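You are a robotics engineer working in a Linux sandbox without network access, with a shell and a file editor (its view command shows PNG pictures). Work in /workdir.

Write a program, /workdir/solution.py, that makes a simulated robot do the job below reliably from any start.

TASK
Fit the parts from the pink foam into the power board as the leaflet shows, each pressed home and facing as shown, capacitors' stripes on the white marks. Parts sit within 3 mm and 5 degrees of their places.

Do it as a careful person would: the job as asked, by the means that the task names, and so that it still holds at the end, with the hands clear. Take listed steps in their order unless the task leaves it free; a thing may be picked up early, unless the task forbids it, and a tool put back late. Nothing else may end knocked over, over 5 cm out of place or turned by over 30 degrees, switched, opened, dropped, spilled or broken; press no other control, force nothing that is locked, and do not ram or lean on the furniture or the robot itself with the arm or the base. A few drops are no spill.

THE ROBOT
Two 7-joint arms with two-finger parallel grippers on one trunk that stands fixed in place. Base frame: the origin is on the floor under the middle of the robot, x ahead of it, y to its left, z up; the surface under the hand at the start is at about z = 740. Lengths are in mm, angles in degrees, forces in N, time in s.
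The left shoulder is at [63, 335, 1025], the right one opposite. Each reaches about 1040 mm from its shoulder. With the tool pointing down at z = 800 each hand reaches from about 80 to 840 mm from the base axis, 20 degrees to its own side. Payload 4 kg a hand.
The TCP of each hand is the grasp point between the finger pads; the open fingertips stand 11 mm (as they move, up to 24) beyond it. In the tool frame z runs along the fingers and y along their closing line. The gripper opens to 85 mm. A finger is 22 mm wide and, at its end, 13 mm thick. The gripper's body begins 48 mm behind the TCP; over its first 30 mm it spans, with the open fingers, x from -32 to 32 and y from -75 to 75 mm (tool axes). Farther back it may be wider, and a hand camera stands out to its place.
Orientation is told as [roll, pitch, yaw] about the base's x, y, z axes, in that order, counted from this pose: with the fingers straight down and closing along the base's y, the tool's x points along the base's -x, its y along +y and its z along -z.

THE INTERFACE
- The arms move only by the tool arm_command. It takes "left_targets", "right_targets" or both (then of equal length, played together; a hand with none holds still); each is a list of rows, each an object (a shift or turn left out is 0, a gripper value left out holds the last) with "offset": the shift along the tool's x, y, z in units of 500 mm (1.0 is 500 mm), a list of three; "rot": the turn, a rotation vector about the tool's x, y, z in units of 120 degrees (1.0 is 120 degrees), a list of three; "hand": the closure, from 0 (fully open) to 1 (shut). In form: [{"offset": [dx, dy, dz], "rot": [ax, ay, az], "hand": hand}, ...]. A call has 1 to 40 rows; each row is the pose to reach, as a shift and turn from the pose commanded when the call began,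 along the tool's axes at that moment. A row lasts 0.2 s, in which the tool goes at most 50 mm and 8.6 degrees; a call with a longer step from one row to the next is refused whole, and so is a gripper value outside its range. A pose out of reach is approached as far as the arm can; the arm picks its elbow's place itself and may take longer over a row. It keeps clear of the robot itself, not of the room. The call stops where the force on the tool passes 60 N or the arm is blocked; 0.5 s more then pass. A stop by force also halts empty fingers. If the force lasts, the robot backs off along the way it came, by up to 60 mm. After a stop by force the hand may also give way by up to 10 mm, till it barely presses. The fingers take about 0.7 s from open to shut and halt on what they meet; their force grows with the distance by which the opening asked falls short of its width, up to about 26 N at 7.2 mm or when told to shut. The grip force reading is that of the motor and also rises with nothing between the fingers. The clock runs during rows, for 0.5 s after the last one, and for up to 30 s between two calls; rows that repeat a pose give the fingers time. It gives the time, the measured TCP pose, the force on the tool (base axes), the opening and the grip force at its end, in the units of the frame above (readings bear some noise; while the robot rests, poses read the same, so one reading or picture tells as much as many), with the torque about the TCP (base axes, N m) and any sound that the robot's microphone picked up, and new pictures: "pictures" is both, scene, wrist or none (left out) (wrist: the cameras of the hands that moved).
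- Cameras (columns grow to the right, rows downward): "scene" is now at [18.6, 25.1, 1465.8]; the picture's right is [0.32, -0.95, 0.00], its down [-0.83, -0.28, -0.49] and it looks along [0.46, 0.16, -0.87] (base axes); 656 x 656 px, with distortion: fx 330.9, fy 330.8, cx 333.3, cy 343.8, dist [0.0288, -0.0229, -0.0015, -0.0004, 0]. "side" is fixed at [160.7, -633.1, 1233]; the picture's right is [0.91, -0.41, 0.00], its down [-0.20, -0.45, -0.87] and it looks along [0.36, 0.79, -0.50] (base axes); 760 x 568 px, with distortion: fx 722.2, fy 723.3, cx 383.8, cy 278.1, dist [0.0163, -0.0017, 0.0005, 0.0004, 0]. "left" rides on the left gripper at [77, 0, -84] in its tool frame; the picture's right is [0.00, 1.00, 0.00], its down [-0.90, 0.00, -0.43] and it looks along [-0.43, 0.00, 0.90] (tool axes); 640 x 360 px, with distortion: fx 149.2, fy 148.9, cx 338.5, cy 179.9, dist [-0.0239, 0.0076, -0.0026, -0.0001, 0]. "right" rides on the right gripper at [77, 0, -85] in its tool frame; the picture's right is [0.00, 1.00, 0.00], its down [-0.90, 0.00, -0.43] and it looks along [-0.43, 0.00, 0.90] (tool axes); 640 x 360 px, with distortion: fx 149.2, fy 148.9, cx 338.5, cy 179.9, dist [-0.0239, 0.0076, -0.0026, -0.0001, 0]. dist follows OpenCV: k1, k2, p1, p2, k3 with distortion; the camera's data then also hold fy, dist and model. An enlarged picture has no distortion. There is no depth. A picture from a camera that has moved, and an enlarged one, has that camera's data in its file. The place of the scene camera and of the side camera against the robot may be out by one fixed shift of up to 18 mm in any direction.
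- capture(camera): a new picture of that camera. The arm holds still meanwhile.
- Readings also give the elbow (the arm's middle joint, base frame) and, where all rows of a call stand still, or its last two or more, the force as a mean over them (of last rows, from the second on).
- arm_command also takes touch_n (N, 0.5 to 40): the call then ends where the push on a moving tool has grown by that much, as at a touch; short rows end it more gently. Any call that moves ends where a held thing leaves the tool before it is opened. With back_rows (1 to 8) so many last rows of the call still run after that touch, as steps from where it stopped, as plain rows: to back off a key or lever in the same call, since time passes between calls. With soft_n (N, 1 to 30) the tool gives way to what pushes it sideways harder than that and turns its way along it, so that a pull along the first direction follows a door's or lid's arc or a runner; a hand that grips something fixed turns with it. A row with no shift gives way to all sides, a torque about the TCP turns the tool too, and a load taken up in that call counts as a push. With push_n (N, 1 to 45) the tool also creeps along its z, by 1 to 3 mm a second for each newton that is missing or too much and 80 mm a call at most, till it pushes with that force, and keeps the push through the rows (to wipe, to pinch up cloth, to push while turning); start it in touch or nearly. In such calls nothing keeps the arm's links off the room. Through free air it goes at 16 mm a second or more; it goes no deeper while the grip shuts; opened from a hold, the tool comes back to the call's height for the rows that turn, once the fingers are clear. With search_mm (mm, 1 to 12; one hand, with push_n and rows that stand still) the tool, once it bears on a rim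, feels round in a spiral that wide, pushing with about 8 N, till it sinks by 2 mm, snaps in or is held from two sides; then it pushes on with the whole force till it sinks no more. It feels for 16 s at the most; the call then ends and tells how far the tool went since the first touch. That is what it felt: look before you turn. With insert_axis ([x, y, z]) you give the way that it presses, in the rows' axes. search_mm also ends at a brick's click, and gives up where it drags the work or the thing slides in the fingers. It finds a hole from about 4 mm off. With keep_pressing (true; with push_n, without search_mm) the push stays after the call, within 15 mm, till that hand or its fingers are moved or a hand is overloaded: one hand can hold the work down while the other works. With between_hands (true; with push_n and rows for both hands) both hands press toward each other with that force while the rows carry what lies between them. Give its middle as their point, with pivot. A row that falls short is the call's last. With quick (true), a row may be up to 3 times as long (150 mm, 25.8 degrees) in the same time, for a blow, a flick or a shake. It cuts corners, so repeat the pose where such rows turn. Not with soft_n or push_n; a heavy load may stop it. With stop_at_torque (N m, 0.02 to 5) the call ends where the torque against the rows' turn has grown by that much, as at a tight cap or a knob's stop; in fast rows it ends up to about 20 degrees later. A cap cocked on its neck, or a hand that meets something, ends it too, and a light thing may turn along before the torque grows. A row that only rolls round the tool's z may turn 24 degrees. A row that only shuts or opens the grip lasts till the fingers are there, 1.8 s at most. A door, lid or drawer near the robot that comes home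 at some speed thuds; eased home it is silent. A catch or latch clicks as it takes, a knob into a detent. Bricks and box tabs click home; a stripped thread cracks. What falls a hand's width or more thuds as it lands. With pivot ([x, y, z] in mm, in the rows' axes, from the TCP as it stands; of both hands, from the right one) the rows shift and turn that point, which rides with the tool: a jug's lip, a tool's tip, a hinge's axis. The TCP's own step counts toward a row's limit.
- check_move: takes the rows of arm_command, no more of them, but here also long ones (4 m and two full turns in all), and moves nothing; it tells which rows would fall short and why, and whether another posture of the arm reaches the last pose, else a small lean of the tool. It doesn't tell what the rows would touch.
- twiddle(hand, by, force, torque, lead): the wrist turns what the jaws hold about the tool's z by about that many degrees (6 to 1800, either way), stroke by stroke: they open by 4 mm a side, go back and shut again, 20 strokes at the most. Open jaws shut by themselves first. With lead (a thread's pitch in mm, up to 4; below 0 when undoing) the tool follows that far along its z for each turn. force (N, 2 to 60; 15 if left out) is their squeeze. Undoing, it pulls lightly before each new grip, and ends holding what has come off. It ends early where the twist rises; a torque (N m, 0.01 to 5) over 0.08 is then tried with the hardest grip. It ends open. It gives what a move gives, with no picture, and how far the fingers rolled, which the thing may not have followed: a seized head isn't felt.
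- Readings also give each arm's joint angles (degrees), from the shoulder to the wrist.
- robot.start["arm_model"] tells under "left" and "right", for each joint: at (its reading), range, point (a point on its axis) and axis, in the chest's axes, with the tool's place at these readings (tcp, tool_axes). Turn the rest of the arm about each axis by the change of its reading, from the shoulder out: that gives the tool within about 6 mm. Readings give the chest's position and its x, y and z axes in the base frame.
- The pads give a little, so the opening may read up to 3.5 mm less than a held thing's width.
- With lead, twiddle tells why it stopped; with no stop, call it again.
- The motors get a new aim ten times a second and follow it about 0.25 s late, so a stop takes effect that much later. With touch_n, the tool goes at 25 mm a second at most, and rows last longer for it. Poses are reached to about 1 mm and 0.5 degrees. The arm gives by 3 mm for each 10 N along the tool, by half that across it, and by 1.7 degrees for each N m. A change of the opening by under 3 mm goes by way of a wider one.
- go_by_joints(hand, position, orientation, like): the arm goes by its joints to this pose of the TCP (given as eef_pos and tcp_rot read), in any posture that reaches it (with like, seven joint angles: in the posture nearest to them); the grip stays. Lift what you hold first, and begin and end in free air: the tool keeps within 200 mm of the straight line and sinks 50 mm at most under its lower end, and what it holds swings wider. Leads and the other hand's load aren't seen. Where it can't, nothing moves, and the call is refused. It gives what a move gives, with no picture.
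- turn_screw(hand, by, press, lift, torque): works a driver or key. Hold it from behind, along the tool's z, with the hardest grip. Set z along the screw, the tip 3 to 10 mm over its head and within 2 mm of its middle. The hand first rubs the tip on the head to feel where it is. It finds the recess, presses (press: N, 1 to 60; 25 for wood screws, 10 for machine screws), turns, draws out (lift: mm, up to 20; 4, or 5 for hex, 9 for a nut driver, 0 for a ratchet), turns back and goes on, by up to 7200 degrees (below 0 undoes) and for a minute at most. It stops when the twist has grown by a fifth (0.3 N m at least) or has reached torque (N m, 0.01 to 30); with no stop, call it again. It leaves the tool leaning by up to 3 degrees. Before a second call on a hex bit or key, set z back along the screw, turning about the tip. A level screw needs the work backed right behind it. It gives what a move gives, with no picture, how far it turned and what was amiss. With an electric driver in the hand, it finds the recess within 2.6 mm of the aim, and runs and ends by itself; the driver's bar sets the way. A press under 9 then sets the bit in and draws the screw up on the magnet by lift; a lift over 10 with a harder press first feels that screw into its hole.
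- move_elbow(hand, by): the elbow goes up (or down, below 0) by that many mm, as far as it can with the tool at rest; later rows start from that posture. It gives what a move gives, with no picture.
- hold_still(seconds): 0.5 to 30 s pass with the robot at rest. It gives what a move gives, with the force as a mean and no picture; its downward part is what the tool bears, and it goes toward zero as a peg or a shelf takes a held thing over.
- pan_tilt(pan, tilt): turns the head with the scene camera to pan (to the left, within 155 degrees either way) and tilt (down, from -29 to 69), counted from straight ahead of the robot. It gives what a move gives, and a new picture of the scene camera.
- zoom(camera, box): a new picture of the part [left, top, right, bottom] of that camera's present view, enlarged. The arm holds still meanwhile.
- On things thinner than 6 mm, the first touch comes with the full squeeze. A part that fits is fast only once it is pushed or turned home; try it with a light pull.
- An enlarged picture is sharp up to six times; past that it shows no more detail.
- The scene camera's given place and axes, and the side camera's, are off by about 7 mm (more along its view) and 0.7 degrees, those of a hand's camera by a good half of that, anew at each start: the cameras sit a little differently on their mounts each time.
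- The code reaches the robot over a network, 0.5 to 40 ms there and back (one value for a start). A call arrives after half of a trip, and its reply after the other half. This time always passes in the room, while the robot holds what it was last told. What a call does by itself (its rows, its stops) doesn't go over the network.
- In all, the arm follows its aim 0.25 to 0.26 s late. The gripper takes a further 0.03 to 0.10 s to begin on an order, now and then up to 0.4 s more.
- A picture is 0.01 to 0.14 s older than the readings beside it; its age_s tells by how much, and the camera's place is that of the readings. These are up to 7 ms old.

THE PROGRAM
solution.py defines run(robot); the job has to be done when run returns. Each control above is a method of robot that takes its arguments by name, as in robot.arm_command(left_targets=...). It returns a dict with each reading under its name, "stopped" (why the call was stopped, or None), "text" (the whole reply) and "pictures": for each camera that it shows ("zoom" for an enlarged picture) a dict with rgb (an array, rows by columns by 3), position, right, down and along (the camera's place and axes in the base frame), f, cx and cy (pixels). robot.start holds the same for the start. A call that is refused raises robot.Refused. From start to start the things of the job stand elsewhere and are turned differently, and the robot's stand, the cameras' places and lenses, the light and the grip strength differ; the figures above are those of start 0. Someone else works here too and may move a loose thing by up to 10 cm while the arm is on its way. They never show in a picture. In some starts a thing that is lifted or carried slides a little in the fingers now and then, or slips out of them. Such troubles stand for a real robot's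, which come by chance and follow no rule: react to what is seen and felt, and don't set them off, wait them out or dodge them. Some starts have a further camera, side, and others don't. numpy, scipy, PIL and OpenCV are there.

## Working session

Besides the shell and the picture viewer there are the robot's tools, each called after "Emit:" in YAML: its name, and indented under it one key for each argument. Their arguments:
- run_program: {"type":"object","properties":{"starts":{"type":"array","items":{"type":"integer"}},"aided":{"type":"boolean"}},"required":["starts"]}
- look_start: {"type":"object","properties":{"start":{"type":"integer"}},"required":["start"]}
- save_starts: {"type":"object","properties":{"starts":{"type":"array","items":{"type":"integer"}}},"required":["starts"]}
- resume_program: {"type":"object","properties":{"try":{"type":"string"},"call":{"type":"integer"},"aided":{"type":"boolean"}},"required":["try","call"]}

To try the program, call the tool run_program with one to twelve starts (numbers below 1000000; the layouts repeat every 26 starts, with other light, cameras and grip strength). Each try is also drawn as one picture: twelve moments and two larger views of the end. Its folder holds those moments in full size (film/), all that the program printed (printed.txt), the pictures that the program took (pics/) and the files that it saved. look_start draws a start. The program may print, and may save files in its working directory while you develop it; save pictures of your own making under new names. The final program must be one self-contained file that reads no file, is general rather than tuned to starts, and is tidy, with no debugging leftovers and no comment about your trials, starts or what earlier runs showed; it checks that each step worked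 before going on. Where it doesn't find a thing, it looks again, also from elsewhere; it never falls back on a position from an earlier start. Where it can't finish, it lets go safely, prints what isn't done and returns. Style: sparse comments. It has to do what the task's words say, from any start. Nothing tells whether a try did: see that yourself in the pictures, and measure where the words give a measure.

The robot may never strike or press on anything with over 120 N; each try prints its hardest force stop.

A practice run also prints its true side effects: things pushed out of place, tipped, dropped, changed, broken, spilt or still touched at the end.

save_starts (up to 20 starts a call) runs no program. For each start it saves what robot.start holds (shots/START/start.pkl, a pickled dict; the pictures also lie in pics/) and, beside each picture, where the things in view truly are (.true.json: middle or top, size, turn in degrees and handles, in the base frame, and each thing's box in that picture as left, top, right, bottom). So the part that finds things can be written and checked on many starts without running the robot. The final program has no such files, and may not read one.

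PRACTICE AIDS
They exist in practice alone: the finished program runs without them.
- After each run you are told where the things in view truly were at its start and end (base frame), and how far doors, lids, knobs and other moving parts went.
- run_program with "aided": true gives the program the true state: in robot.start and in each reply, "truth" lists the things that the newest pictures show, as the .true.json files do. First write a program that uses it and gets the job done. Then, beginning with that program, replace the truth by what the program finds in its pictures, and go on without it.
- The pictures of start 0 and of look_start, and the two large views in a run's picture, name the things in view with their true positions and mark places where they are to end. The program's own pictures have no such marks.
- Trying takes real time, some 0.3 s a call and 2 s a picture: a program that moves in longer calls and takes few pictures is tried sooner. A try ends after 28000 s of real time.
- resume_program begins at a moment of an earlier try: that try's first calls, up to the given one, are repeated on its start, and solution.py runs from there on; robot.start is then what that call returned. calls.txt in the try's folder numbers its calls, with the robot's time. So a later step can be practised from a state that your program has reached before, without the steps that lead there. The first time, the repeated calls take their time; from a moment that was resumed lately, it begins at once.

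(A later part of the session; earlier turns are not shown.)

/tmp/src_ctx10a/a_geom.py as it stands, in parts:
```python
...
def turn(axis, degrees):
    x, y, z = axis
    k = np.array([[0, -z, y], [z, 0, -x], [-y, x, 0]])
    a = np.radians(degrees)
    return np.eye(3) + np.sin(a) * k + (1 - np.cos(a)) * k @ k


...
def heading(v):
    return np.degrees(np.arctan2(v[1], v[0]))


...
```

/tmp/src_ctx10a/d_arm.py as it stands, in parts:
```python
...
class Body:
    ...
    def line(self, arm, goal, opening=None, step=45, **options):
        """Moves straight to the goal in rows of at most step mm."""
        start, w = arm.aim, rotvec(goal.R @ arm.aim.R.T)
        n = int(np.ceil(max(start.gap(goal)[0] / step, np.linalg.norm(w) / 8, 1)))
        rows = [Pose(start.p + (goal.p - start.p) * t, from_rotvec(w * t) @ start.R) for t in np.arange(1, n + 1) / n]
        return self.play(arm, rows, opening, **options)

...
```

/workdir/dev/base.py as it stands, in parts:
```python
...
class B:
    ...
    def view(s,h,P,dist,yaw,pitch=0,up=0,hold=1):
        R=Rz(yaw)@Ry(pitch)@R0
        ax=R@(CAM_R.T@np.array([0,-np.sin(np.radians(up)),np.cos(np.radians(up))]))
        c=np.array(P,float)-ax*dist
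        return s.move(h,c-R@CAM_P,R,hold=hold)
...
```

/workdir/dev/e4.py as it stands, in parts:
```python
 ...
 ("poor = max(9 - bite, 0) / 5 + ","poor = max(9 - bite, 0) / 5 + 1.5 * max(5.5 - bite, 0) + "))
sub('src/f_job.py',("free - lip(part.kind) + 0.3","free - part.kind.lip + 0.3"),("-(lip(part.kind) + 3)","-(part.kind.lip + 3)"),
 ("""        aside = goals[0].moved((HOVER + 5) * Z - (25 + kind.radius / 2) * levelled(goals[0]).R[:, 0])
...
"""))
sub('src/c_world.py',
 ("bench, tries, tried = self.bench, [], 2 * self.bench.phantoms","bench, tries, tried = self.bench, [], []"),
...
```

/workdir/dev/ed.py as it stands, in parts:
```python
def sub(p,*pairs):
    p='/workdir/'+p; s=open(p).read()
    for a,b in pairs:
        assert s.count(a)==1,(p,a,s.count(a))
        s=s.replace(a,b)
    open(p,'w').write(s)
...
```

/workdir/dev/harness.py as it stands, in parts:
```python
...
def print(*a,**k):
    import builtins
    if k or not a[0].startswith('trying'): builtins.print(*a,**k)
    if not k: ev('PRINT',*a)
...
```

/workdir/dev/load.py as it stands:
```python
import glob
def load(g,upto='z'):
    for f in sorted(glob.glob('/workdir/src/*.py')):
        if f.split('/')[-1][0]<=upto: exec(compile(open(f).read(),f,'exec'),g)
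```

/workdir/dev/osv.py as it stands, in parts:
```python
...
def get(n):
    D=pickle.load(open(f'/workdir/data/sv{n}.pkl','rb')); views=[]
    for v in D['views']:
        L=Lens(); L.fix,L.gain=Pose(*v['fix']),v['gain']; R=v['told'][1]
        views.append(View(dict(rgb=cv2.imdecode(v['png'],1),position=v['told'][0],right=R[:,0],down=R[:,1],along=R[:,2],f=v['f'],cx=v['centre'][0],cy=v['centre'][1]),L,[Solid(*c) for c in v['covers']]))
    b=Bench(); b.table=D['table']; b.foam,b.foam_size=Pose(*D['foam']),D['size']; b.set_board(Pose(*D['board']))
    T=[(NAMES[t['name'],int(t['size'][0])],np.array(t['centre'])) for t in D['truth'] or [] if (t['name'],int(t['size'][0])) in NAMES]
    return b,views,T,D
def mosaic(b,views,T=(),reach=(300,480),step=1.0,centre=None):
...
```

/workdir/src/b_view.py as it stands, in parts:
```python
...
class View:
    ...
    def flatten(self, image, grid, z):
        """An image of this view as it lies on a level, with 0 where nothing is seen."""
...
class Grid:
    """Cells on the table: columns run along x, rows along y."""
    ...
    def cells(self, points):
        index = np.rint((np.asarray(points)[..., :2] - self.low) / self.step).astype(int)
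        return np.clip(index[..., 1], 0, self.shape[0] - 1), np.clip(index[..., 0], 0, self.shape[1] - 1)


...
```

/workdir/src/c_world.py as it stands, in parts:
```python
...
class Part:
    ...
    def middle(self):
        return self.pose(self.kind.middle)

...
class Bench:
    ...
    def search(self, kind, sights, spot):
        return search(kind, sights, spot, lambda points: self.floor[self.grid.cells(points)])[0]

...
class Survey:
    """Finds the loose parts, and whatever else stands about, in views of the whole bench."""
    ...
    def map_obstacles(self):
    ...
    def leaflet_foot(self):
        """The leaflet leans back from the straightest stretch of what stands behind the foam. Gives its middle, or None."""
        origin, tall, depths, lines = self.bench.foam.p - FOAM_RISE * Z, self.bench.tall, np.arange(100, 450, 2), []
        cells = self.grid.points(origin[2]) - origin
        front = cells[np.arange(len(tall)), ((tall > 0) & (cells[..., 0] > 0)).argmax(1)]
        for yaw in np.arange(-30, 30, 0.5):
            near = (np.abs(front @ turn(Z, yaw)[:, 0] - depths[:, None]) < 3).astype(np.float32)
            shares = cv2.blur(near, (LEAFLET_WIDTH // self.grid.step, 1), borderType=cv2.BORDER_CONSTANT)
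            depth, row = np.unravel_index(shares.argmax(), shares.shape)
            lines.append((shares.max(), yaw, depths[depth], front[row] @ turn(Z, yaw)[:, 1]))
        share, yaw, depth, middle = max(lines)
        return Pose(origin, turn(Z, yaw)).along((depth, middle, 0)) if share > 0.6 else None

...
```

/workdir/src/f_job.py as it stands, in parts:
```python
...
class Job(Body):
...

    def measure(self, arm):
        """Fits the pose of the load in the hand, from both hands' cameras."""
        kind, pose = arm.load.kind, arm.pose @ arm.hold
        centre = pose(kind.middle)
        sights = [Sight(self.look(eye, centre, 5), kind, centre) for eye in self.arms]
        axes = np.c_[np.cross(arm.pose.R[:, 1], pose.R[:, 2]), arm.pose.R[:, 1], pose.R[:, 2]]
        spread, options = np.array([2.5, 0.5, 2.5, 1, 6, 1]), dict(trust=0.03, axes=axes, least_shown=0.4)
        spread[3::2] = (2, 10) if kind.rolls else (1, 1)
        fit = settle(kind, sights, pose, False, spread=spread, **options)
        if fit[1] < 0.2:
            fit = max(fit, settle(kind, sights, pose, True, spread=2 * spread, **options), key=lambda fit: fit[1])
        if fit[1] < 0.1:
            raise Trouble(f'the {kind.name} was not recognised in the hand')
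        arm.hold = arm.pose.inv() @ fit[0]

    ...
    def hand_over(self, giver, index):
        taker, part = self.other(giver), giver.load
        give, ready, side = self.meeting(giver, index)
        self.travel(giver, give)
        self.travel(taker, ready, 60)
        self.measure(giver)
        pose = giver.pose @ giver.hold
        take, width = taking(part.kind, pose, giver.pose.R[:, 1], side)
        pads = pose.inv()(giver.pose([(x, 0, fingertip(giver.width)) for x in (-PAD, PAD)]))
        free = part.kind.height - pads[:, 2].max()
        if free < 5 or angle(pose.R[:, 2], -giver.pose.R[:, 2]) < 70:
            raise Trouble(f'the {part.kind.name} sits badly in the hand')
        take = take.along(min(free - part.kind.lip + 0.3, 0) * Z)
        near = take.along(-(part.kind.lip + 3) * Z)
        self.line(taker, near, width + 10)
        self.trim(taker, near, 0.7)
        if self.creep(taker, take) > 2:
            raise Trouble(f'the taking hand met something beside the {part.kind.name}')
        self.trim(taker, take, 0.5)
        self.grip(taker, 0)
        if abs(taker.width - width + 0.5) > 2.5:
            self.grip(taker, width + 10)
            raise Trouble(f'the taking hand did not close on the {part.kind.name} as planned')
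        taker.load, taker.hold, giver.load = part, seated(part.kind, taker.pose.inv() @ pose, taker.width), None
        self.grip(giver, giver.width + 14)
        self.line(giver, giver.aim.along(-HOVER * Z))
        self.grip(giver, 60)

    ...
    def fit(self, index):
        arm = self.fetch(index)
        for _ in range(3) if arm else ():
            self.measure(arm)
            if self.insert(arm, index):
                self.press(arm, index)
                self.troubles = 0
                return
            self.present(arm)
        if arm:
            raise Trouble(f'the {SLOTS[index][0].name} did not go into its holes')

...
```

```bash
cd /workdir; cat src/d_arm.py src/e_grasp.py
```

```text
# ---------------------------------------------------------------- arms

HOMES = {'left': (400, 630, 970), 'right': (480, -560, 970)}


class Chain:
    """The kinematics of one arm."""

    def __init__(self, start, side):
        model = start['arm_model'][side]
        chest = Pose(start['chest position'], np.array(start['chest axes']).T)
        self.at = np.array(model['at'])
        self.points = chest(model['point'])
        self.axes = unit(model['axis']) @ chest.R.T
        self.tool = chest @ Pose(model['tcp'], Rotation.from_matrix(np.array(model['tool_axes']).T).as_matrix())
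        self.limits = np.array(model['range'])
        self.limits[3] += 6, 3
        self.limits[5, 0] = 8
        self.limits[6] += 6, -6
        self.shoulder = self.points[1]

    def forward(self, q):
        R, t, points, axes = np.eye(3), np.zeros(3), [], []
        for point, axis, change in zip(self.points, self.axes, q - self.at):
            points.append(R @ point + t)
            axes.append(R @ axis)
            R = R @ turn(axis, change)
            t = points[-1] - R @ point
        return Pose(t, R) @ self.tool, np.array(points), np.array(axes)

    def follow(self, q, goal):
        """The joints after the least motion to the goal, or None."""
        for _ in range(6):
            pose, points, axes = self.forward(q)
            error = np.r_[(goal.p - pose.p) / 300, np.radians(rotvec(goal.R @ pose.R.T))]
            size = np.linalg.norm(error)
            if size < 2e-3:
                return q
            J = np.vstack([np.cross(axes, pose.p - points).T / 300, axes.T])
            step = J.T @ np.linalg.solve(J @ J.T + 1e-4 * np.eye(6), error)
            q = q + np.degrees(step) * min(1, 0.5 / np.abs(step).max())
        return None

    def links(self, q):
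        """Points along the arm, from the shoulder to the hand."""
        pose, points, _ = self.forward(q)
        joints = [*points[1::2], pose.along(-200 * Z).p]
        return np.vstack([np.linspace(a, b, 7) for a, b in zip(joints, joints[1:])])

    def room(self, q):
        """How far the nearest joint is from its end."""
        return min((q - self.limits[:, 0]).min(), (self.limits[:, 1] - q).min())


def between(a, b, extra_turn=0):
    """Row poses from a to b: a straight line, a turn about the vertical and the least tilt."""
    x, y, z, w = Rotation.from_matrix(b.R @ a.R.T).as_quat()
    yaw = wrap(2 * np.degrees(np.arctan2(z, w)))
    tilt = rotvec(turn(Z, -yaw) @ b.R @ a.R.T)
    yaw += extra_turn
    n = max(np.linalg.norm(b.p - a.p) / 45, np.linalg.norm([*tilt[:2], abs(yaw) + abs(tilt[2])]) / 8)
    n = max(int(np.ceil(n)), 1)
    return [Pose(a.p + (b.p - a.p) * t, turn(Z, yaw * t) @ from_rotvec(tilt * t) @ a.R)
            for t in np.arange(1, n + 1) / n]


def lifted(pose, level):
    return pose.moved(max(level - pose.p[2], 0) * Z)


def levelled(pose):
    return Pose(pose.p, align(pose.R[:, 2], -Z) @ pose.R)


def hand_gap(points, pose, opening=60):
    """How far points are from a hand."""
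    boxes, seen = hand_boxes(opening), pose.inv()(points)[:, None]
    return np.maximum(boxes[..., 0] - seen, seen - boxes[..., 1]).max(-1).min()


class Arm:
    def __init__(self, robot, side):
        self.side, self.chain, self.lens = side, Chain(robot.start, side), Lens()
        self.read(robot.start)
        self.aim, self.opening = self.pose, self.width
        self.camera = robot.start['pictures'][side]
        self.mount = self.pose.inv() @ View(self.camera, self.lens).told
        self.sign = 1 if side == 'left' else -1
        self.home = np.array(HOMES[side])
        self.load = self.hold = None

    def read(self, reply):
        R = Rotation.from_euler('xyz', reply[self.side + '_tcp_rot'], degrees=True).as_matrix()
        self.pose = Pose(reply[self.side + '_eef_pos'], R @ TOOL_DOWN)
        self.q = np.array(reply[self.side + '_joint angles'])
        self.width, self.force = reply[self.side + '_width'], np.linalg.norm(reply[self.side + '_ft_force'])

    def reckon(self, goal):
        """The robot's own aim after a move: the goal, but never far from where the hand came to rest."""
        beyond = lambda error, slack: error - unit(error) * min(np.linalg.norm(error), slack)
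        return Pose(goal.p + beyond(self.pose.p - goal.p, 1.5), from_rotvec(beyond(rotvec(self.pose.R @ goal.R.T), 0.3)) @ goal.R)

    def stretch(self, pose, mirror=1):
        """The distance of the wrist from the shoulder, or from the other one."""
        return np.linalg.norm(pose.along(-310 * Z).p - self.chain.shoulder * (1, mirror, 1))

    def reaches(self, pose, gap=165):
        return 250 < self.stretch(pose) < 731 and self.stretch(pose, -1) > gap

    def strain(self, point):
        """How awkward it is to reach straight down to a point."""
        stretch = self.stretch(upright(point + 30 * Z, 0))
        return max(290 - stretch, stretch - 680, 0) / 40

    def route(self, stops, start=None, q=None):
        """Row poses through the stops that keep all joints off their ends, and the last joints."""
        q, start, rows = self.q if q is None else q, start or self.aim, []
        for stop in stops:
            for extra in (0, 360, -360) if self.reaches(stop) and start.gap(stop)[1] > 5 else (0,):
                leg, joints = between(start, stop, extra), q
                for pose in leg:
                    before, joints = joints, self.chain.follow(joints, pose)
                    if joints is None or np.abs(joints - before).max() > 30 or \
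                            self.chain.room(joints) < min(4, self.chain.room(q) - 0.5):
                        break
                else:
                    break
            else:
                return None, None
            rows, q, start = rows + leg + [stop], joints, stop
        return rows, q


class Body:
    """Both arms, and the calls that move them and take their pictures."""

    def __init__(self, robot):
        self.robot, self.bench = robot, Bench()
        self.arms = self.left, self.right = Arm(robot, 'left'), Arm(robot, 'right')

    def note(self, reply):
        for arm in self.arms:
            arm.read(reply)
        return reply

    def play(self, arm, rows, opening=None, **options):
        """Plays row poses. Gives the reply of the last call."""
        if opening is not None:
            arm.opening = min(opening, 85)
        grip = {} if opening is None else {'hand': float(1 - arm.opening / 85)}
        while True:
            steps = list(itertools.takewhile(lambda step: step.gap(Pose())[1] < 165,
                                             (arm.aim.inv() @ pose for pose in rows[:40])))
            targets = [dict(grip, offset=(step.p / 500).tolist(), rot=(rotvec(step.R) / 120).tolist()) for step in steps]
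            reply = self.note(self.robot.arm_command(**{arm.side + '_targets': targets}, **options))
            goal, rows = rows[len(steps) - 1], rows[len(steps):]
            distance, twist = arm.pose.gap(goal)
            hindered = arm.force > 15 or 'out of reach' in reply['text']
            astray = bool(reply['stopped']) or distance > (5 if hindered else 20) or twist > 5
            arm.aim = arm.pose if astray or 'push_n' in options else arm.reckon(goal)
            for holder in self.arms:
                holder.aim = holder.pose if reply['stopped'] else holder.aim
                if holder.load and (holder.width < 3 or f'{holder.side} hand): the held thing left' in reply['text']):
                    self.bench.dropped(holder.load, holder.pose @ holder.hold)
                    holder.load = None
                    raise Trouble('a part slipped out of the fingers')
            if astray and not options:
                raise Trouble(f"the {arm.side} arm was held up: {reply['stopped']}")
            if astray or not rows:
                return reply

    def line(self, arm, goal, opening=None, step=45, **options):
        """Moves straight to the goal in rows of at most step mm."""
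        start, w = arm.aim, rotvec(goal.R @ arm.aim.R.T)
        n = int(np.ceil(max(start.gap(goal)[0] / step, np.linalg.norm(w) / 8, 1)))
        rows = [Pose(start.p + (goal.p - start.p) * t, from_rotvec(w * t) @ start.R) for t in np.arange(1, n + 1) / n]
        return self.play(arm, rows, opening, **options)

    def creep(self, arm, goal, touch=5):
        """Goes slowly to the goal or to a touch. Gives how far short of the goal a touch came, or 0."""
        way = unit(goal.p - arm.aim.p)
        return (goal.p - arm.pose.p) @ way if self.line(arm, goal, step=3, touch_n=touch)['stopped'] else 0

    def trim(self, arm, goal, tolerance=0.4):
        """Takes out what the friction of the joints leaves over."""
        for _ in range(3):
            error = goal.p - arm.pose.p
            if np.linalg.norm(error) < tolerance or arm.force > 5:
                break
            self.play(arm, [arm.aim.moved(0.8 * error)])
        if np.linalg.norm(goal.p - arm.pose.p) > 3.5:
            raise Trouble(f'the {arm.side} hand did not get to its place')

    def grip(self, arm, opening):
        self.play(arm, [arm.aim], opening)

    def outline(self, arm, opening=None):
        """Points on a hand and its load, in the tool's frame."""
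        points = hand_points(max(arm.width, opening or 0))
        return np.vstack([points, arm.hold(arm.load.kind.skin[::15])]) if arm.load else points

    def path(self, arm, goal, start=None, q=None, points=None, beside=None):
        """Rows to the goal that pass low over everything and clear of a hand beside, and the last joints."""
        if not arm.reaches(goal):
            return None, None
        start, q = start or arm.aim, arm.q if q is None else q
        points, skyline = self.outline(arm) if points is None else points, self.bench.skyline()

        def leg(a, b, joints):
            rows, end = arm.route([b], a, joints)
            if rows is None:
                return None, None
            swept = np.array([pose(np.vstack([np.zeros(3), points])) for pose in [a] + rows])
            swept = np.vstack([swept[:-1] * (1 - t) + swept[1:] * t for t in (0, 1 / 3, 2 / 3)])
            lack = (skyline[self.bench.grid.cells(swept)] - swept[..., 2]).max(1)
            if lack.max() <= 0:
                return rows, end
            level = (swept[:, 0, 2] + lack)[lack > 0].max()
            return arm.route([lifted(a, level), lifted(b, level), b], a, joints)

        def clear(rows):
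            gaps = [hand_gap(pose(points), beside) for pose in [start] + rows]
            return min(gaps) > min(gaps[0] - 2, gaps[-1] - 2, 20)

        def drawn_in(pose):
            out = (pose.p - arm.chain.shoulder) * [1, 1, 0]
            near = levelled(pose).moved(unit(out) * np.clip(np.linalg.norm(out), 400, 560) - out)
            return lifted(near, near.p[2] - self.bench.headroom(near(points), skyline))

        behind = goal.along(-90 * Z)
        for stops in ([goal], [drawn_in(goal), goal], [drawn_in(start), drawn_in(goal), goal],
                      [behind, goal], [drawn_in(start), behind, goal]):
            rows, joints = [], q
            for a, b in zip([start] + stops, stops):
                more, joints = leg(a, b, joints)
                if more is None:
                    break
                rows += more
            else:
                if beside is None or clear(rows):
                    return rows, joints
        return None, None

    def travel(self, arm, goal, opening=None):
        """Goes to the goal over everything. Gives the rows that lead back."""
        other, points = self.other(arm), self.outline(arm, opening)
        rows, _ = self.path(arm, goal, points=points, beside=other.aim)
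        if rows is None and not other.load:
            self.park(other)
            rows, _ = self.path(arm, goal, points=points)
        if rows is None:
            raise Trouble(f'the {arm.side} arm found no way')
        back = rows[::-1] + [arm.aim]
        self.play(arm, rows, opening)
        return back

    def raise_elbow(self, arm):
        _, (_, shoulder, _, elbow, _, wrist, _), _ = arm.chain.forward(arm.q)
        if abs((elbow - shoulder) @ unit(np.cross(wrist - shoulder, Z))) > 60:
            self.note(self.robot.move_elbow(hand=arm.side, by=200))

    def park(self, arm):
        if np.linalg.norm(arm.aim.p - arm.home) < 20:
            return
        swing = heading(arm.home - arm.chain.shoulder) - heading(arm.aim.along(-310 * Z).p - arm.chain.shoulder)
        for more in (0, 45, -45, 90, -90):
            goal = Pose(arm.home, turn(Z, swing + more) @ levelled(arm.aim).R)
            rows, _ = self.path(arm, goal, beside=self.other(arm).aim)
            if rows:
                self.play(arm, rows)
                return self.raise_elbow(arm)
        self.line(arm, Pose(arm.aim.p * [1, 1, 0] + 950 * Z, arm.aim.R), touch_n=20)
        self.note(self.robot.go_by_joints(hand=arm.side, position=arm.home.tolist(), orientation=[0, 0, 180],
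                                          like=[-30 * arm.sign, 25, 0, 90, 0, 65, 0]))
        arm.aim = arm.pose

    def other(self, arm):
        return self.right if arm is self.left else self.left

    def covers(self):
        return [solid.placed(arm.pose) for arm in self.arms for solid in hand_solids(arm.width)]

    def enlarge(self, arm, centre, zoom):
        size = np.array(arm.camera['rgb'].shape[1::-1])
        half = size / zoom / 2
        centre = np.clip(np.array([arm.camera['cx'], arm.camera['cy']]) + arm.camera['f'] * np.array(centre), half, size - half)
        box = np.r_[centre - half, centre + half].astype(int).tolist()
        return self.robot.zoom(camera=arm.side, box=box)['pictures']['zoom']

    def look(self, arm, target, zoom=4):
        seen = (arm.pose @ arm.mount).inv()(target)
        return View(self.enlarge(arm, seen[:2] / seen[2], zoom), arm.lens, self.covers())

    def look_wide(self, arm):
        tiles = [self.enlarge(arm, (u, v), 3.2) for v in (-0.75, -0.05) for u in (-0.63, 0.63)]
        return View(stitch(tiles), arm.lens, self.covers())


# ---------------------------------------------------------------- grasps

PAD, HOVER, STROKE = 11, 45, 20


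def contact(points, tip):
    """How pads that end at z = tip meet points in the tool's frame: the middle, the width and how poor it is."""
    under = points[(np.abs(points[:, 0]) < PAD - 1) & (points[:, 2] < tip - 1)]
    if len(under) < 12:
        return 0, 0, np.inf
    ends = under[:, 1].min(), under[:, 1].max()
    patches = [under[np.abs(under[:, 1] - y) < 0.5][:, ::2] for y in ends]
    first, last = np.max([p.min(0) for p in patches], 0), np.min([p.max(0) for p in patches], 0)
    bite, length, centre = tip - first[1], last[0] - first[0], points[:, 0].mean()
    lever = max(first[0] - centre, centre - last[0], 0)
    poor = max(9 - bite, 0) / 5 + 1.5 * max(5.5 - bite, 0) + max(10 - length, 0) / 8 + lever / 10
    return np.mean(ends), np.ptp(ends), poor if bite > 3 and (last > first - 0.8).all() else np.inf


def seated(kind, hold, opening):
    """The pose that a part takes in the tool's frame when the pads squeeze it."""
    axes = np.vstack([hold.R.T, -hold.R.T])
    across = axes[axes[:, 1].argmax()]
    if kind.rolls and abs(hold.R[1, 2]) < 0.7:
        across = Y - hold.R[1, 2] * hold.R[:, 2]
    hold = hold.turned(align(across, Y), hold(kind.middle))
    return hold.moved(-contact(hold(kind.skin), fingertip(opening))[0] * Y)


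def resting(kind, hold):
    """The side on which a held part can lie with the least lean of the tool, as a direction in the tool's frame."""
    top = hold.R[:, 2]
    sides = [sign * axis for axis in hold.R.T[:2] for sign in (1, -1)]
    if kind.rolls:
        sides = [Z - top[2] * top] if abs(top[2]) < 0.99 else [X, -X]
    if len(kind.pins) > 2:
        sides.append(-top)
    return unit(max(sides, key=lambda side: unit(side)[2] - 2 * abs(unit(side)[1]) - 0.01 * side[0]))


class Grasp:
    """A way to take a part. Its role is to 'fit' it, to 'give' it to the other hand or to 'move' it."""

    def __init__(self, arm, role, part, pose, width, opening, cost):
        self.arm, self.role, self.part, self.hold = arm, role, part, pose.inv() @ part.pose
        self.width, self.opening, self.cost = width, opening, cost

    @property
    def pose(self):
        return self.part.pose @ self.hold.inv()

    @property
    def hover(self):
        return self.pose.along(-HOVER * Z)


def orientations(part):
    """The turns of the tool in which the pads meet a part squarely, from above."""
    x, y, top = part.pose.R.T
    closings = [x, y]
    if part.kind.rolls:
        level = unit(np.cross(top, Z)) if abs(top[2]) < 0.99 else x
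        closings = [turn(top, a) @ level for a in (range(0, 180, 20) if abs(top[2]) > 0.8 else (0,))]
    for closing, start in [(closing, top) for closing in closings] + [(top, x)]:
        if abs(closing[2]) < 0.65:
            for pitch, side in itertools.product(range(0, 360, 15), (1, -1)):
                along = turn(closing, pitch) @ start
                if angle(along, -Z) < 50:
                    yield np.c_[np.cross(side * closing, along), side * closing, along]


def roles(part, R):
    """What a grasp with this turn of the tool is good for, and at what cost."""
    hold = Pose(R=R.T @ part.pose.R)
    top, lean = hold.R[:, 2], angle(R[:, 2], -Z) / 25
    off_top, endwise = angle(top, -Z), abs(top[1]) > 0.9
    if not endwise and off_top < 31:
        yield 'fit', lean + off_top / 30
    if not endwise and off_top > 89 and top[0] < 0.01:
        yield 'give', lean + (off_top - 90) / 60
    yield 'move', 3 + lean + 2 * endwise + max(angle(resting(part.kind, hold), Z) - 45, 0) / 8


def place_fingers(part, R, role, obstacles):
    """The best place of the pads for a turn of the tool: its cost, pose, width and opening."""
    kind, frame = part.kind, Pose(part.middle, R)
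    endwise = abs(R[:, 1] @ part.pose.R[:, 2]) > 0.9
    own = frame.inv()(part.pose(kind.skin[endwise | (kind.skin[:, 2] > 0)]))
    deepest = own[:, 2].min() + (min(14, kind.height - 6) if role == 'fit' else 22)
    span = own[own[:, 2] < deepest + 2, 1]
    frame, own = frame.along((span.max() + span.min()) / 2 * Y), own - (span.max() + span.min()) / 2 * Y
    others = frame.inv()(obstacles)
    others = others[(np.abs(others[:, :2]) < 139).all(1)]
    depths = np.full((280, 280), 1e3)
    np.minimum.at(depths, tuple((others[:, :2] + 140.5).astype(int).T), others[:, 2])

    slides = np.arange(int(own[:, 0].min()) - 6, own[:, 0].max() + 7, 1).astype(int)
    tips = np.full(len(slides), min(deepest, own[:, 2].max() + 3))
    if role == 'give':
        top = R.T @ part.pose.R[:, 2]
        spare = kind.height - kind.lip - kind.middle[2] - top[0] * slides - PAD * abs(top[0])
        tips = np.minimum(tips, spare / max(top[2], 1e-3))

    best = (np.inf,)
    for play, doubt in ((5, 0), (3, 0.7), (1.5, 2)):
        if best[0] <= doubt:
            break
        width, limits = np.ptp(span), tips
        for index, (xs, ys, zs) in enumerate(hand_boxes(width + 2 * play, width)[:11]):
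            side, below = (play / 2, 1.5) if index < 4 else (play + 1, 4)
            left, right = (np.array([xs, ys]) + [-side, side] + 140.5).astype(int).T
            profile = depths[:, left[1]:right[1] + 1].min(1)
            lows = np.array([profile[left[0] + slide:right[0] + slide + 1].min() for slide in slides])
            limits = np.minimum(limits, lows - zs[1] - below + fingertip(width))
        for slide, tip in zip(slides, limits):
            _, held, poor = contact(own - slide * X, tip)
            cost = doubt + poor + abs(slide) / 50
            if cost < best[0] and held > width - (1 if endwise else 7):
                best = cost, frame.along((slide, 0, tip - fingertip(held))), held, width + 2 * play
    return best


def drags(bench, part):
    """Strokes that draw a part into the open with the shut fingertips on its back: their costs and first poses."""
    relief, own, points = bench.relief(part), part.pose(part.kind.skin), hand_points(0, step=3)
    free = bench.bare & (relief < own[:, 2].min() + 5)
    room = cv2.distanceTransform(free.astype(np.uint8), cv2.DIST_L2, 3) * bench.grid.step
    relief = cv2.dilate(relief, disc(1))
    for yaw, ahead in itertools.product(range(0, 360, 15), range(0, 17, 2)):
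        frame = upright(part.middle, yaw).along(ahead * Y)
        local, way = frame.inv()(own), frame.R[:, 1]
        back = local[(np.abs(local[:, :2]) < (PAD - 1, 6)).all(1), 2].min(initial=99)
        start = frame.along((back - fingertip(0)) * Z)
        if min(bench.headroom(start(points) + gone * way, relief) for gone in np.linspace(0, STROKE, 4)) > 2:
            gaps = [np.percentile(room[bench.grid.cells(own + share * STROKE * way)], 5) for share in (0.3, 0.6, 1)]
            slope = back - local[:, 2].min()
            yield ahead + 3 * slope + 3 * way @ unit(part.middle - bench.foam.p) - np.minimum(gaps, 20).sum(), start


def taking(kind, pose, across, side):
    """The pose and width with which a hand takes a part by its top, with its x along a given line."""
    x = side * unit(across)
    z = unit(x * (x @ pose.R[:, 2]) - pose.R[:, 2])
    frame = Pose(pose(kind.middle * [1, 0, 0] + (kind.height - kind.lip + 1.5) * Z), np.c_[x, np.cross(z, x), z])
    frame = frame.along(frame.inv()(pose(kind.middle)) * X)
    middle, width, _ = contact(frame.inv()(pose(kind.skin)), 0)
    return frame.along((0, middle, -fingertip(width))), width
```

```bash
cd /workdir; cat src/a_geom.py src/b_z_models.py; grep -n "def settle" -A45 src/c_fit.py
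```

```text
"""Fits the parts of the power board in the leaflet's order.

Lying parts are picked from above by the right hand and handed to the left one, which takes them by
their top, sets their pins in the holes and presses them home. All poses come from the hand cameras,
by fitting small solid models to the pictures. Lengths are in mm, angles in degrees.
"""
import itertools
from functools import cached_property

import cv2
import numpy as np
from scipy import ndimage
from scipy.optimize import least_squares
from scipy.spatial import ConvexHull, cKDTree
from scipy.spatial.distance import cdist
from scipy.spatial.transform import Rotation

cv2.setNumThreads(1)

X, Y, Z = np.eye(3)
TOOL_DOWN = np.diag([-1.0, 1.0, -1.0])


class Trouble(Exception):
    """A step did not work."""


class Lost(Trouble):
    """A thing is not where it was thought to be."""


def unit(v):
    v = np.asarray(v, float)
    return v / np.maximum(np.linalg.norm(v, axis=-1, keepdims=True), 1e-9)


def turn(axis, degrees):
    x, y, z = axis
    k = np.array([[0, -z, y], [z, 0, -x], [-y, x, 0]])
    a = np.radians(degrees)
    return np.eye(3) + np.sin(a) * k + (1 - np.cos(a)) * k @ k


def rotvec(R):
    return Rotation.from_matrix(R).as_rotvec(degrees=True)


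def from_rotvec(w):
    return Rotation.from_rotvec(w, degrees=True).as_matrix()


def angle(a, b):
    return np.degrees(np.arccos(np.clip(unit(a) @ unit(b), -1, 1)))


def heading(v):
    return np.degrees(np.arctan2(v[1], v[0]))


def wrap(degrees):
    return (degrees + 180) % 360 - 180


def align(a, b):
    """The least rotation that takes direction a to b."""
    axis = np.cross(a, b)
    if np.linalg.norm(axis) < 1e-8:
        axis = np.cross(a, X if abs(unit(a)[0]) < 0.9 else Y)
    return turn(unit(axis), angle(a, b))


class Pose:
    def __init__(self, p=(0, 0, 0), R=np.eye(3)):
        self.p, self.R = np.array(p, float), np.array(R, float)

    def __matmul__(self, other):
        return Pose(self.p + self.R @ other.p, self.R @ other.R)

    def __call__(self, points):
        return np.asarray(points, float) @ self.R.T + self.p

    def inv(self):
        return Pose(-self.R.T @ self.p, self.R.T)

    def moved(self, d):
        return Pose(self.p + d, self.R)

    def along(self, d):
        return Pose(self.p + self.R @ np.asarray(d, float), self.R)

    def turned(self, R, about):
        return Pose(about + R @ (self.p - about), R @ self.R)

    def gap(self, other):
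        return np.linalg.norm(self.p - other.p), np.linalg.norm(rotvec(self.R.T @ other.R))


def upright(p, yaw, pitch=0.0):
    """A tool pose that points down, pitched about its closing line."""
    return Pose(p, turn(Z, yaw) @ turn(Y, pitch) @ TOOL_DOWN)


# ---------------------------------------------------------------- models

PIN = 6.0

# Each paint: its colour in good light, its darkest shade and its gloss.
PAINTS = {
    'white': ((245, 238, 222), 0.35, 8), 'beige': ((222, 200, 146), 0.33, 12), 'yellow': ((205, 176, 38), 0.55, 26),
    'red': ((175, 51, 42), 0.52, 27), 'cyan': ((45, 141, 169), 0.42, 28), 'blue': ((40, 64, 140), 0.45, 21),
    'green': ((42, 92, 54), 0.42, 15), 'lime': ((58, 156, 80), 0.45, 16), 'black': ((55, 50, 48), 0.28, 12),
    'copper': ((186, 79, 26), 0.18, 5), 'brown': ((66, 42, 35), 0.42, 14), 'metal': ((214, 211, 204), 0.22, 30),
}


class Solid:
    """A convex body of one paint."""

    def __init__(self, corners, paint=None, planes=None):
        self.corners, self.paint = np.asarray(corners, float), paint
        self.planes = np.unique(ConvexHull(corners).equations.round(5), axis=0) if planes is None else planes

    def placed(self, pose):
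        normals = self.planes[:, :3] @ pose.R.T
        return Solid(pose(self.corners), self.paint, np.c_[normals, self.planes[:, 3] - normals @ pose.p])

    def distance(self, points):
        """At most the distance of the points from the body; below 0 inside."""
        return (points @ self.planes[:, :3].T + self.planes[:, 3]).max(-1)


def block(xs, ys, zs, paint=None, bevel=0.0):
    spans = np.array([(-s / 2, s / 2) if np.isscalar(s) else s for s in (xs, ys, zs)], float)
    signs = np.array(list(itertools.product((-1, 1), repeat=3)))
    halves = np.abs(spans[:, 1] - spans[:, 0]) / 2 - bevel * (1 - np.eye(3))
    return Solid(spans.mean(1) + (signs[:, None] * halves).reshape(-1, 3), paint)


def lathe(profile, paint, pose=Pose(), angles=np.arange(0, 360, 15)):
    a = np.radians(angles)
    return Solid(pose(np.vstack([np.c_[r * np.cos(a), r * np.sin(a), 0 * a + z] for r, z in profile])), paint)


def plain_box(width, depth, height, paint, bevel):
    return [block(width, depth, (0, height), paint, bevel)]


def printed_box(width, depth, height, paint, ink):
    lines = [block(width * share, (y - depth / 20, y + depth / 20), (height - 0.5, height + 0.1), ink)
             for share, y in ((0.7, -0.22 * depth), (0.42, 0), (0.7, 0.22 * depth))]
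    return plain_box(width, depth, height, paint, 0.9) + lines


def socket(width, paint):
    walls = [block(width, (s * 4.2, s * 5), (2, 13), paint) for s in (-1, 1)]
    ends = [block((s * (width / 2 - 0.8), s * width / 2), 10, (2, 13), paint) for s in (-1, 1)]
    return [block(width, 10, (0, 2), paint), block(width - 1.6, 8.4, (2, 8), 'black')] + walls + ends


def can(width, height, paint):
    r = width / 2
    stripe = [(r + 0.1, 0.12 * height), (r + 0.1, height - 0.8), (r - 0.7, height + 0.1), (0.78 * r, height + 0.1)]
    return [lathe([(r - 0.6, 0), (r, 0.8), (r, height - 0.9), (r - 0.8, height)], paint),
            lathe([(0.76 * r, height - 1), (0.76 * r, height + 0.15)], 'metal'),
            lathe(stripe, 'white', angles=np.linspace(151, 209, 5))]


def choke():
    coil = lathe([(8.6, -9.5), (8.6, 9.5)], 'copper', Pose((0, 0, 12.6), turn(Y, 90)), np.arange(0, 360, 20))
    ends = [block((s * 9, s * 13), 18, (3, 23.5), 'black') for s in (-1, 1)]
    return ends + [block(26, 18, (0, 4.3), 'black'), block(26, 6.8, (21, 25), 'black'),
                   block(1.4, 17.8, (3, 21.7), 'black'), coil]


def transformer(width, depth, height, paint):
    return [block(0.645 * width, 0.91 * depth, (2, height), paint, 1.6 + width / 36),
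            block(0.74 * width, depth, (0, 3.6 + width / 36), 'black'),
            block(width - 0.4, 0.5 * depth, (0, 0.885 * height), 'black', 0.7),
            block(width, 0.26 * depth, (0.13 * height, 0.885 * height + 0.3), paint),
            block(0.44 * width, (-0.38 * depth, -0.165 * depth), (height - 1, height + 0.15), 'white')]


def transformer_bulk(width, depth, height):
    return [block(0.72 * width, depth, (0, height)), block(width, 0.5 * depth, (0, 0.885 * height))]


def heat_sink():
    fins = [block((x - 0.55, x + 0.55), (1, 9.3), (0, 33), 'metal') for x in np.linspace(-19.3, 19.3, 7)]
    screw = lathe([(2.3, 5.5), (2.3, 7.2)], 'metal', Pose((0, 0, 17.6), turn(X, 90)), np.arange(0, 360, 45))
    return [block(39.7, (-1, 1.6), (0, 33), 'metal'), block(15, (-6, -1), (2, 22.5), 'black'), screw] + fins


def skin(solids, step):
    """Points spread over the outside of some solids."""
    points = []
    for solid in solids:
        low, high = solid.corners.min(0), solid.corners.max(0)
        ticks = [np.linspace(a, b, int((b - a) / step) + 2) for a, b in zip(low, high)]
        lattice = np.stack(np.meshgrid(*ticks), -1).reshape(-1, 3)
        out = lattice @ solid.planes[:, :3].T + solid.planes[:, 3]
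        lattice -= out.max(1, keepdims=True) * solid.planes[out.argmax(1), :3]
        points.append(lattice[(np.abs(out.max(1)) < 0.5 * step) & (solid.distance(lattice) < 0.3)])
    points = np.vstack(points)
    return points[np.min([solid.distance(points) for solid in solids], 0) > -0.2]


class Kind:
    """A sort of part. Its frame is that of the board, with the origin under its body when it is home.

    The body is what the cameras see; the bulk, where it differs, is what the fingers meet. The lip is how
    much of its top the giving hand leaves to the taking one.
    """

    def __init__(self, name, body, pins, faces=False, rolls=False, bulk=None, lip=None):
        self.name, self.faces, self.rolls = name, faces, rolls
        self.pins = np.array([(-pins / 2, 0), (pins / 2, 0)] if np.isscalar(pins) else pins, float)
        legs = [lathe([(0.15, -PIN), (0.65, 1.3 - PIN), (0.65, 0.5)], 'metal', Pose((*pin, 0)), np.arange(0, 360, 60))
                for pin in self.pins]
        self.solids, self.marks = body + legs, [solid for solid in body if np.ptp(solid.corners[:, 2]) < 0.7]
        corners = np.vstack([solid.corners for solid in body])
        self.low, self.high = corners.min(0), corners.max(0)
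        self.height = round(self.high[2])
        self.lip = lip or np.clip(0.4 * self.height, 5.5, 9) + 1.5
        self.hull = Solid(np.vstack([solid.corners for solid in self.solids]))
        self.middle = (self.low + self.high) / 2
        self.radius = np.linalg.norm(self.hull.corners - self.middle, axis=1).max()
        self.paints = list(dict.fromkeys(solid.paint for solid in self.solids))
        self.skin = skin((bulk or body) + legs, 1.4)
        self.weight = 1.6e-5 * np.prod(self.high - self.low)
        self.stencils = None


KINDS = {
    'AC': Kind('mains connector', socket(14, 'white'), 8),
    'DC': Kind('output connector', socket(22, 'beige'), 16),
    'C4': Kind('film capacitor', printed_box(24, 9, 17, 'red', 'white'), 20),
    'CX': Kind('mains capacitor', printed_box(22, 11, 18, 'yellow', 'yellow'), 15),
    'BD': Kind('rectifier', printed_box(26, 6, 20, 'black', 'white'), 18),
    'RY': Kind('relay', printed_box(20, 15, 20, 'cyan', 'white'), 12),
    'C2': Kind('green capacitor', can(16, 25, 'green'), 7.5, faces=True, rolls=True),
    'C3': Kind('blue capacitor', can(13, 21, 'blue'), 5, faces=True, rolls=True),
    'LF': Kind('line choke', choke(), 18, bulk=[block(26, 18, (0, 25))]),
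    'T1': Kind('main transformer', transformer(44, 48, 32, 'yellow'), [(-12, -20), (12, -20), (0, 20)], faces=True,
               bulk=transformer_bulk(44, 48, 32)),
    'T2': Kind('standby transformer', transformer(23, 22, 20, 'lime'), 13, faces=True,
               bulk=transformer_bulk(23, 22, 20)),
    'HS': Kind('heat sink', heat_sink(), 30, faces=True, lip=8,
               bulk=[block(40, (-1, 9.3), (0, 33)), block(15, (-6, 0), (2, 22.5))]),
    'C1': Kind('bulk capacitor', can(29.7, 40, 'brown'), 10, faces=True, rolls=True),
}

# The places on the board, in the order of the leaflet's steps.
STEPS = [
    [('AC', -103, -62), ('DC', 104, 20)],
    [('C4', -50, -20), ('CX', -64, -62), ('CX', -98, 20)],
    [('BD', -50, 62), ('RY', -18, -62)],
    [('C3', 68, -62), ('C3', 102, -62), ('C2', 66, -20), ('C2', 102, -20), ('C2', 66, 20)],
    [('LF', -98, -20), ('LF', -98, 62)],
    [('T2', 28, -62), ('T1', 12, 0)],
    [('HS', 5, 62), ('HS', 75, 62)],
    [('C1', -48, 20)],
]


def fingertip(opening):
    """How far the fingers reach beyond the TCP."""
    return np.sqrt(57.5 ** 2 - (opening / 2 - 5.5) ** 2) - 33


def hand_boxes(opening, width=None):
    """The spans in x, y and z of the pieces of a hand, while it closes from the opening to the width."""
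    width = opening if width is None else width
    inner, outer, tip = width / 2, opening / 2, fingertip(width)
    finger = [(11, inner, outer + 7.5, tip - 38, tip), (8, outer + 7, outer + 13.5, tip - 40, tip - 5),
              (14, inner + 2, outer + 18, tip - 50, tip - 36), (20, 0, outer + 35, -80, tip - 45)]
    boxes = [((-x, x), sorted((s * a, s * b)), (back, front)) for x, a, b, back, front in finger for s in (-1, 1)]
    boxes += [((-38, 38), (-42, 42), (-140, -48)), ((30, 98), (-14, 14), (-130, -72)),
              ((-58, -30), (-25, 25), (-120, -75)), ((-45, 82), (-48, 48), (-170, -138)),
              ((-50, 50), (-50, 50), (-330, -170))]
    return np.array(boxes, float)


def hand_solids(opening):
    """What a hand hides from a camera."""
    boxes = hand_boxes(opening)[:9]
    boxes[6, 1, 1], boxes[7, 1, 0], boxes[8, 0] = -opening / 2 - 2, opening / 2 + 2, (-32, 32)
    return [block(*box) for box in boxes]


def hand_points(opening, boxes=np.s_[:], step=9):
    points = []
    for box in hand_boxes(opening)[boxes]:
        ticks = [np.linspace(a, b, int((b - a) / (step if box[2, 1] > -100 else 3 * step)) + 2) for a, b in box]
        lattice = np.stack(np.meshgrid(*ticks), -1).reshape(-1, 3)
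        points.append(lattice[(lattice[..., None] == box).any((1, 2))])
    return np.vstack(points)
312:def settle(kind, sights, pose, turns_over=True, trust=0.0, spread=SPREAD, axes=np.eye(3), **options):
313-    """The best fit from a pose and its lookalikes, its score, and by how much it beats those that face otherwise.
314-
315-    Fits near the pose have a lead of trust.
316-    """
317-    def ranked(fits):
318-        lead = lambda other: trust * (differ(kind, pose, other) < 40) / (1 + (pose.gap(other)[0] / 4) ** 2)
319-        least = max(score for _, score in fits) - 0.12
320-        return sorted(((other, evidence(kind, sights, other) + lead(other)) for other, score in fits if score > least),
321-                      key=lambda fit: -fit[1])
322-
323-    shakes = RANDOM.normal(size=(3, 6)).clip(-1.5, 1.5) * spread
324-    starts = lookalikes(kind, pose, turns_over) + [
325-        pose.turned(from_rotvec(axes @ x[3:]), pose(kind.middle)).moved(axes @ x[:3]) for x in (*shakes, *-shakes)]
326-    fits, spread = ranked([refine(kind, sights, start, spread, axes, (2.0, 1.2), **options) for start in starts]), 0.4 * np.array(spread)
327-    best, score = refine(kind, sights, fits[0][0], np.maximum(spread, FINE), axes, (1.1, 0.8), **options)
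328-    spins = cross_spins(kind, sights, best) if kind.rolls else []
329-    if spins:
330-        fits = ranked([refine(kind, sights, spin, FINE, axes, (0.9,), **options) for spin in spins])
331-        best = fits[0][0]
332-    return best, score, fits[0][1] - max((merit for other, merit in fits if differ(kind, best, other) > 50), default=0)
333-
334-
335-def differ(kind, a, b):
336-    """The angle between two poses of a part, but for a half turn that changes nothing."""
337-    return min(a.gap(b)[1], 180 if kind.faces else a.gap(b @ Pose(R=turn(Z, 180)))[1])
```

```bash
cd /workdir; grep -h "fit measure" runs/023_start*/events.txt | python3 -c "
import sys,re
import numpy as np
n=0
for l in sys.stdin:
    m=re.search(r'fit measure (\w+) score (\S+) margin (\S+) .* d \[(.*?)\] \[(.*?)\]',l)
    r=np.array(m.group(5).split(),float); n+=1
    if np.linalg.norm(r)>30 or float(m.group(3))<0.02: print(l.split()[0],m.group(1),m.group(2),m.group(3),r)
print(n)
" | grep -E "C1|C2|C3|HS|T1|T2|^[0-9]+$" | head -60
```

```text
#950 T2 0.25 0.02 [   1.8    0.4 -179.7]
#710 C2 0.29 0.01 [ 0.9 -1.1  0.7]
#1285 C1 0.42 0.00 [-0.5  0.1 89.1]
381
```

```bash
cd /workdir; cat dev/story.py | head -40; cat dev/sv dev/osv.py | head -70; cat dev/fk
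```

```text
import sys,re,glob
# story.py run [starts]: one line per attempt
run=sys.argv[1]
for d in sorted(glob.glob(f'/workdir/runs/{run}_start*'),key=lambda d:int(d.split('start')[-1])):
    s=d.split('start')[-1]
    if sys.argv[2:] and s not in sys.argv[2:]: continue
    out=[]; cur=''
    for l in open(d+'/events.txt'):
        m=re.match(r'#(\d+) +(.*)',l)
        if not m: out.append(l.rstrip()[:150]); continue
        n,t=m.groups()
        if t.startswith('plan'): w=t.split(); cur+=f' {w[1]}:'+(w[2][0]+w[3][0].upper()+w[5] if len(w)>3 else 'NONE')
        elif t.startswith('insert'): cur+=' in' if 'True' in t[:12] else ' MISS'
        elif t.startswith('stock'): cur+=f' [stock{t.split()[1]}]'
        elif t.startswith('TROUBLE'): cur+=f'\n    #{n} !'+t[11:].replace('Trouble ','')[:95]+'\n      '
        elif t.startswith('creep drag'): cur+=' drag'
        elif t.startswith('creep hold'): cur+=' hold'
        elif t.startswith(('end','VERDICT','no verdict')): cur+=' | '+t
        elif t.startswith('pull') and float(t.split()[2])>.45 and not cur.endswith('~'): cur+='~'
        elif t.startswith('CRASH'): cur+='\n'+t
    print('==',s,re.sub(r'\n +\n','\n',cur)); 
    if out: print('\n'.join(out[-8:]))
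cd /workdir/dev; set -- ${@:-$(ls ../data | sed 's/[^0-9]//g' | sort -n)}; echo $@ | xargs -n1 | OMP_NUM_THREADS=1 xargs -P2 -n1 python3 osv.py | sort -n
"""Offline survey on data/svN.pkl; prints what is missed."""
import sys,time,pickle; sys.path.insert(0,'/workdir/dev')
import load; load.load(globals())
np.set_printoptions(precision=0,suppress=True,linewidth=200)
KEY={k:n for n,k in KINDS.items()}
NAMES={('mains connector',14):'AC',('output connector',22):'DC',('film capacitor',24):'C4',('mains capacitor',22):'CX',('rectifier',26):'BD',('relay',20):'RY',('electrolytic capacitor',16):'C2',('electrolytic capacitor',13):'C3',('line choke',26):'LF',('standby transformer',23):'T2'}
def get(n):
    D=pickle.load(open(f'/workdir/data/sv{n}.pkl','rb')); views=[]
    for v in D['views']:
        L=Lens(); L.fix,L.gain=Pose(*v['fix']),v['gain']; R=v['told'][1]
        views.append(View(dict(rgb=cv2.imdecode(v['png'],1),position=v['told'][0],right=R[:,0],down=R[:,1],along=R[:,2],f=v['f'],cx=v['centre'][0],cy=v['centre'][1]),L,[Solid(*c) for c in v['covers']]))
    b=Bench(); b.table=D['table']; b.foam,b.foam_size=Pose(*D['foam']),D['size']; b.set_board(Pose(*D['board']))
    T=[(NAMES[t['name'],int(t['size'][0])],np.array(t['centre'])) for t in D['truth'] or [] if (t['name'],int(t['size'][0])) in NAMES]
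    return b,views,T,D
def mosaic(b,views,T=(),reach=(300,480),step=1.0,centre=None):
    g=Grid(b.foam.p+[0,60,0] if centre is None else centre,reach,step); acc=np.zeros(g.shape+(3,),np.float32); wt=np.zeros(g.shape,np.float32)
    for v in views:
        f=v.flatten(v.rgb,g,748); m=v.flatten((~v.silhouette(v.covers,5)).astype(np.float32),g,748)>.99
        ww=(m*np.exp(-(np.linalg.norm(g.points(740)-v.pose.p,axis=-1)-300)/8)).astype(np.float32); acc+=f*ww[...,None]; wt+=ww
    im=(acc/np.maximum(wt,1e-35)[...,None]).astype(np.uint8)
    for p in b.loose: cv2.polylines(im,[cv2.convexHull(((p.hull.corners[:,:2]-g.low)/g.step).astype(np.int32))],True,(255,0,255),1)
    im=np.rot90(im,1)[:,::-1].copy()
    at=lambda p:(int(g.shape[0]-(p[1]-g.low[1])/g.step),int(g.shape[1]-(p[0]-g.low[0])/g.step))
    for p in b.loose: cv2.putText(im,KEY[p.kind]+'%d'%(100*p.score),tuple(np.add(at(p.middle),(12,-8))),0,.4,(255,255,255),1)
    for k,c in T:
        if not any(KEY[p.kind]==k and np.linalg.norm((p.middle-c)[:2])<9 for p in b.loose): cv2.circle(im,at(c),int(22/step),(0,255,0),1); cv2.putText(im,k,at(c+[24,0,0]),0,.45,(0,255,0),1)
    return im[...,::-1]
if __name__=='__main__':
    for n in sys.argv[1:]:
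        b,views,T,D=get(n); t=time.process_time(); RANDOM.random(int(time.time())%1000)
        job=Job.__new__(Job); job.bench=b; job.take_stock(views)
        miss=[f'{k}{c}' for k,c in T if not any(KEY[p.kind]==k and np.linalg.norm((p.middle-c)[:2])<9 for p in b.loose)]
        wrong=[f'{KEY[p.kind]}{p.middle}{p.score:.2f}' for p in b.loose if KEY[p.kind] in NAMES.values() and not any(KEY[p.kind]==k and np.linalg.norm((p.middle-c)[:2])<9 for k,c in T)]
        print(n,len(T),len(b.loose),'t%.0f'%(time.process_time()-t),'MISS',*miss,'| WRONG',*wrong,'|',*['%s%.2f'%(KEY[p.kind],p.score) for p in b.loose if KEY[p.kind] in('HS','T1','C1')],flush=True)
        cv2.imwrite(f'/workdir/pics/sv{n}.jpg',mosaic(b,views,T))
cd /workdir/dev; A="${@:1:$(($#/2))}"; B="${@:$(($#/2+1))}"; (OMP_NUM_THREADS=1 python3 fake.py $A > /tmp/a.txt 2>&1 &  OMP_NUM_THREADS=1 python3 fake.py $B > /tmp/b.txt 2>&1; wait); cat /tmp/a.txt /tmp/b.txt | uniq -c | sed 's/^ *//; s/ j3.*j5 [-0-9.]*//; s/ [A-Z0-9]*:gR[012]\b//g' | cut -c1-260
```

```bash
cd /workdir; cat > /tmp/e1.py <<'E'
from ed import *
sub('src/f_job.py',
("    def measure(self, arm):\n        \"\"\"Fits the pose of the load in the hand, from both hands' cameras.\"\"\"",
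 "    def measure(self, arm, trust):\n        \"\"\"Fits the pose of the load in the hand, from both hands' cameras, with some trust in what is known of it.\"\"\""),
("dict(trust=0.03, axes=axes, least_shown=0.4)","dict(trust=trust, axes=axes, least_shown=0.4)"),
("        self.measure(giver)\n","        self.measure(giver, 0.03)\n"),
("        for _ in range(3) if arm else ():\n            self.measure(arm)","        for trust in (0.06, 0.01, 0) if arm else ():\n            self.measure(arm, trust)"),
)
sub('src/c_world.py',
("""        front = cells[np.arange(len(tall)), ((tall > 0) & (cells[..., 0] > 0)).argmax(1)]
""","""        rows, columns = np.arange(len(tall)), ((tall > 0) & (cells[..., 0] > 0)).argmax(1)
        light = np.max([view.flatten(view.rgb.min(-1), self.grid, origin[2] + 8) for view in self.views], 0)
        front, pale = cells[rows, columns], np.where(light[rows, np.minimum(columns + 6, tall.shape[1] - 1)] > 110, 1, 0.5)
"""),
("near = (np.abs(front @ turn(Z, yaw)[:, 0] - depths[:, None]) < 3).astype(np.float32)","near = pale * (np.abs(front @ turn(Z, yaw)[:, 0] - depths[:, None]) < 3)"),
("The leaflet leans back from the straightest stretch of what stands behind the foam. Gives its middle, or None.","The leaflet leans back from the straightest pale stretch of what stands behind the foam. Gives its middle."),
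)
E
dev/py /tmp/e1.py
cat > /tmp/t1.py <<'E'
from osv import *
ims=[]
for n in (0,5,9,11,12,13,14,17,18,21,23,25):
    b,views,T,D=get(n); s=Survey(b,views)
    f0=s.leaflet_foot; got=[]
    def spy():
        r=f0(); got.append(r); return r
    s.leaflet_foot=spy; s.map_obstacles(); foot=got[0]
    print(n,None if foot is None else (foot.p,heading(foot.R[:,0])))
    im=mosaic(b,views,reach=(130,480),step=1.5,centre=(foot.p if foot else b.foam.p)).copy()
    if foot:
        g=Grid(foot.p,(130,480),1.5)
        at=lambda p:(int(g.shape[0]-(p[1]-g.low[1])/g.step),int(g.shape[1]-(p[0]-g.low[0])/g.step))
        cv2.line(im,at(foot((0,-210,0))),at(foot((0,210,0))),(0,0,255),1)
    ims.append(im)
cv2.imwrite('/workdir/pics/t.png',np.vstack([np.hstack(ims[i:i+2]) for i in range(0,12,2)]))
E
dev/py /tmp/t1.py
```

```text
0 (array([641.,  42., 740.]), np.float64(-4.5))
5 (array([ 623., -128.,  741.]), np.float64(-1.0))
9 (array([ 871., -172.,  740.]), np.float64(5.5))
11 (array([594., 244., 741.]), np.float64(0.5))
12 (array([694., 248., 740.]), np.float64(0.0))
13 (array([626.,  20., 740.]), np.float64(-3.0000000000000004))
14 (array([686., -18., 740.]), np.float64(0.0))
17 (array([650., -46., 740.]), np.float64(6.5))
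18 (array([675., -35., 740.]), np.float64(1.5000000000000002))
21 (array([617., -66., 740.]), np.float64(1.5000000000000002))
23 (array([696., -80., 740.]), np.float64(0.0))
25 (array([633., -32., 740.]), np.float64(-2.0))
```

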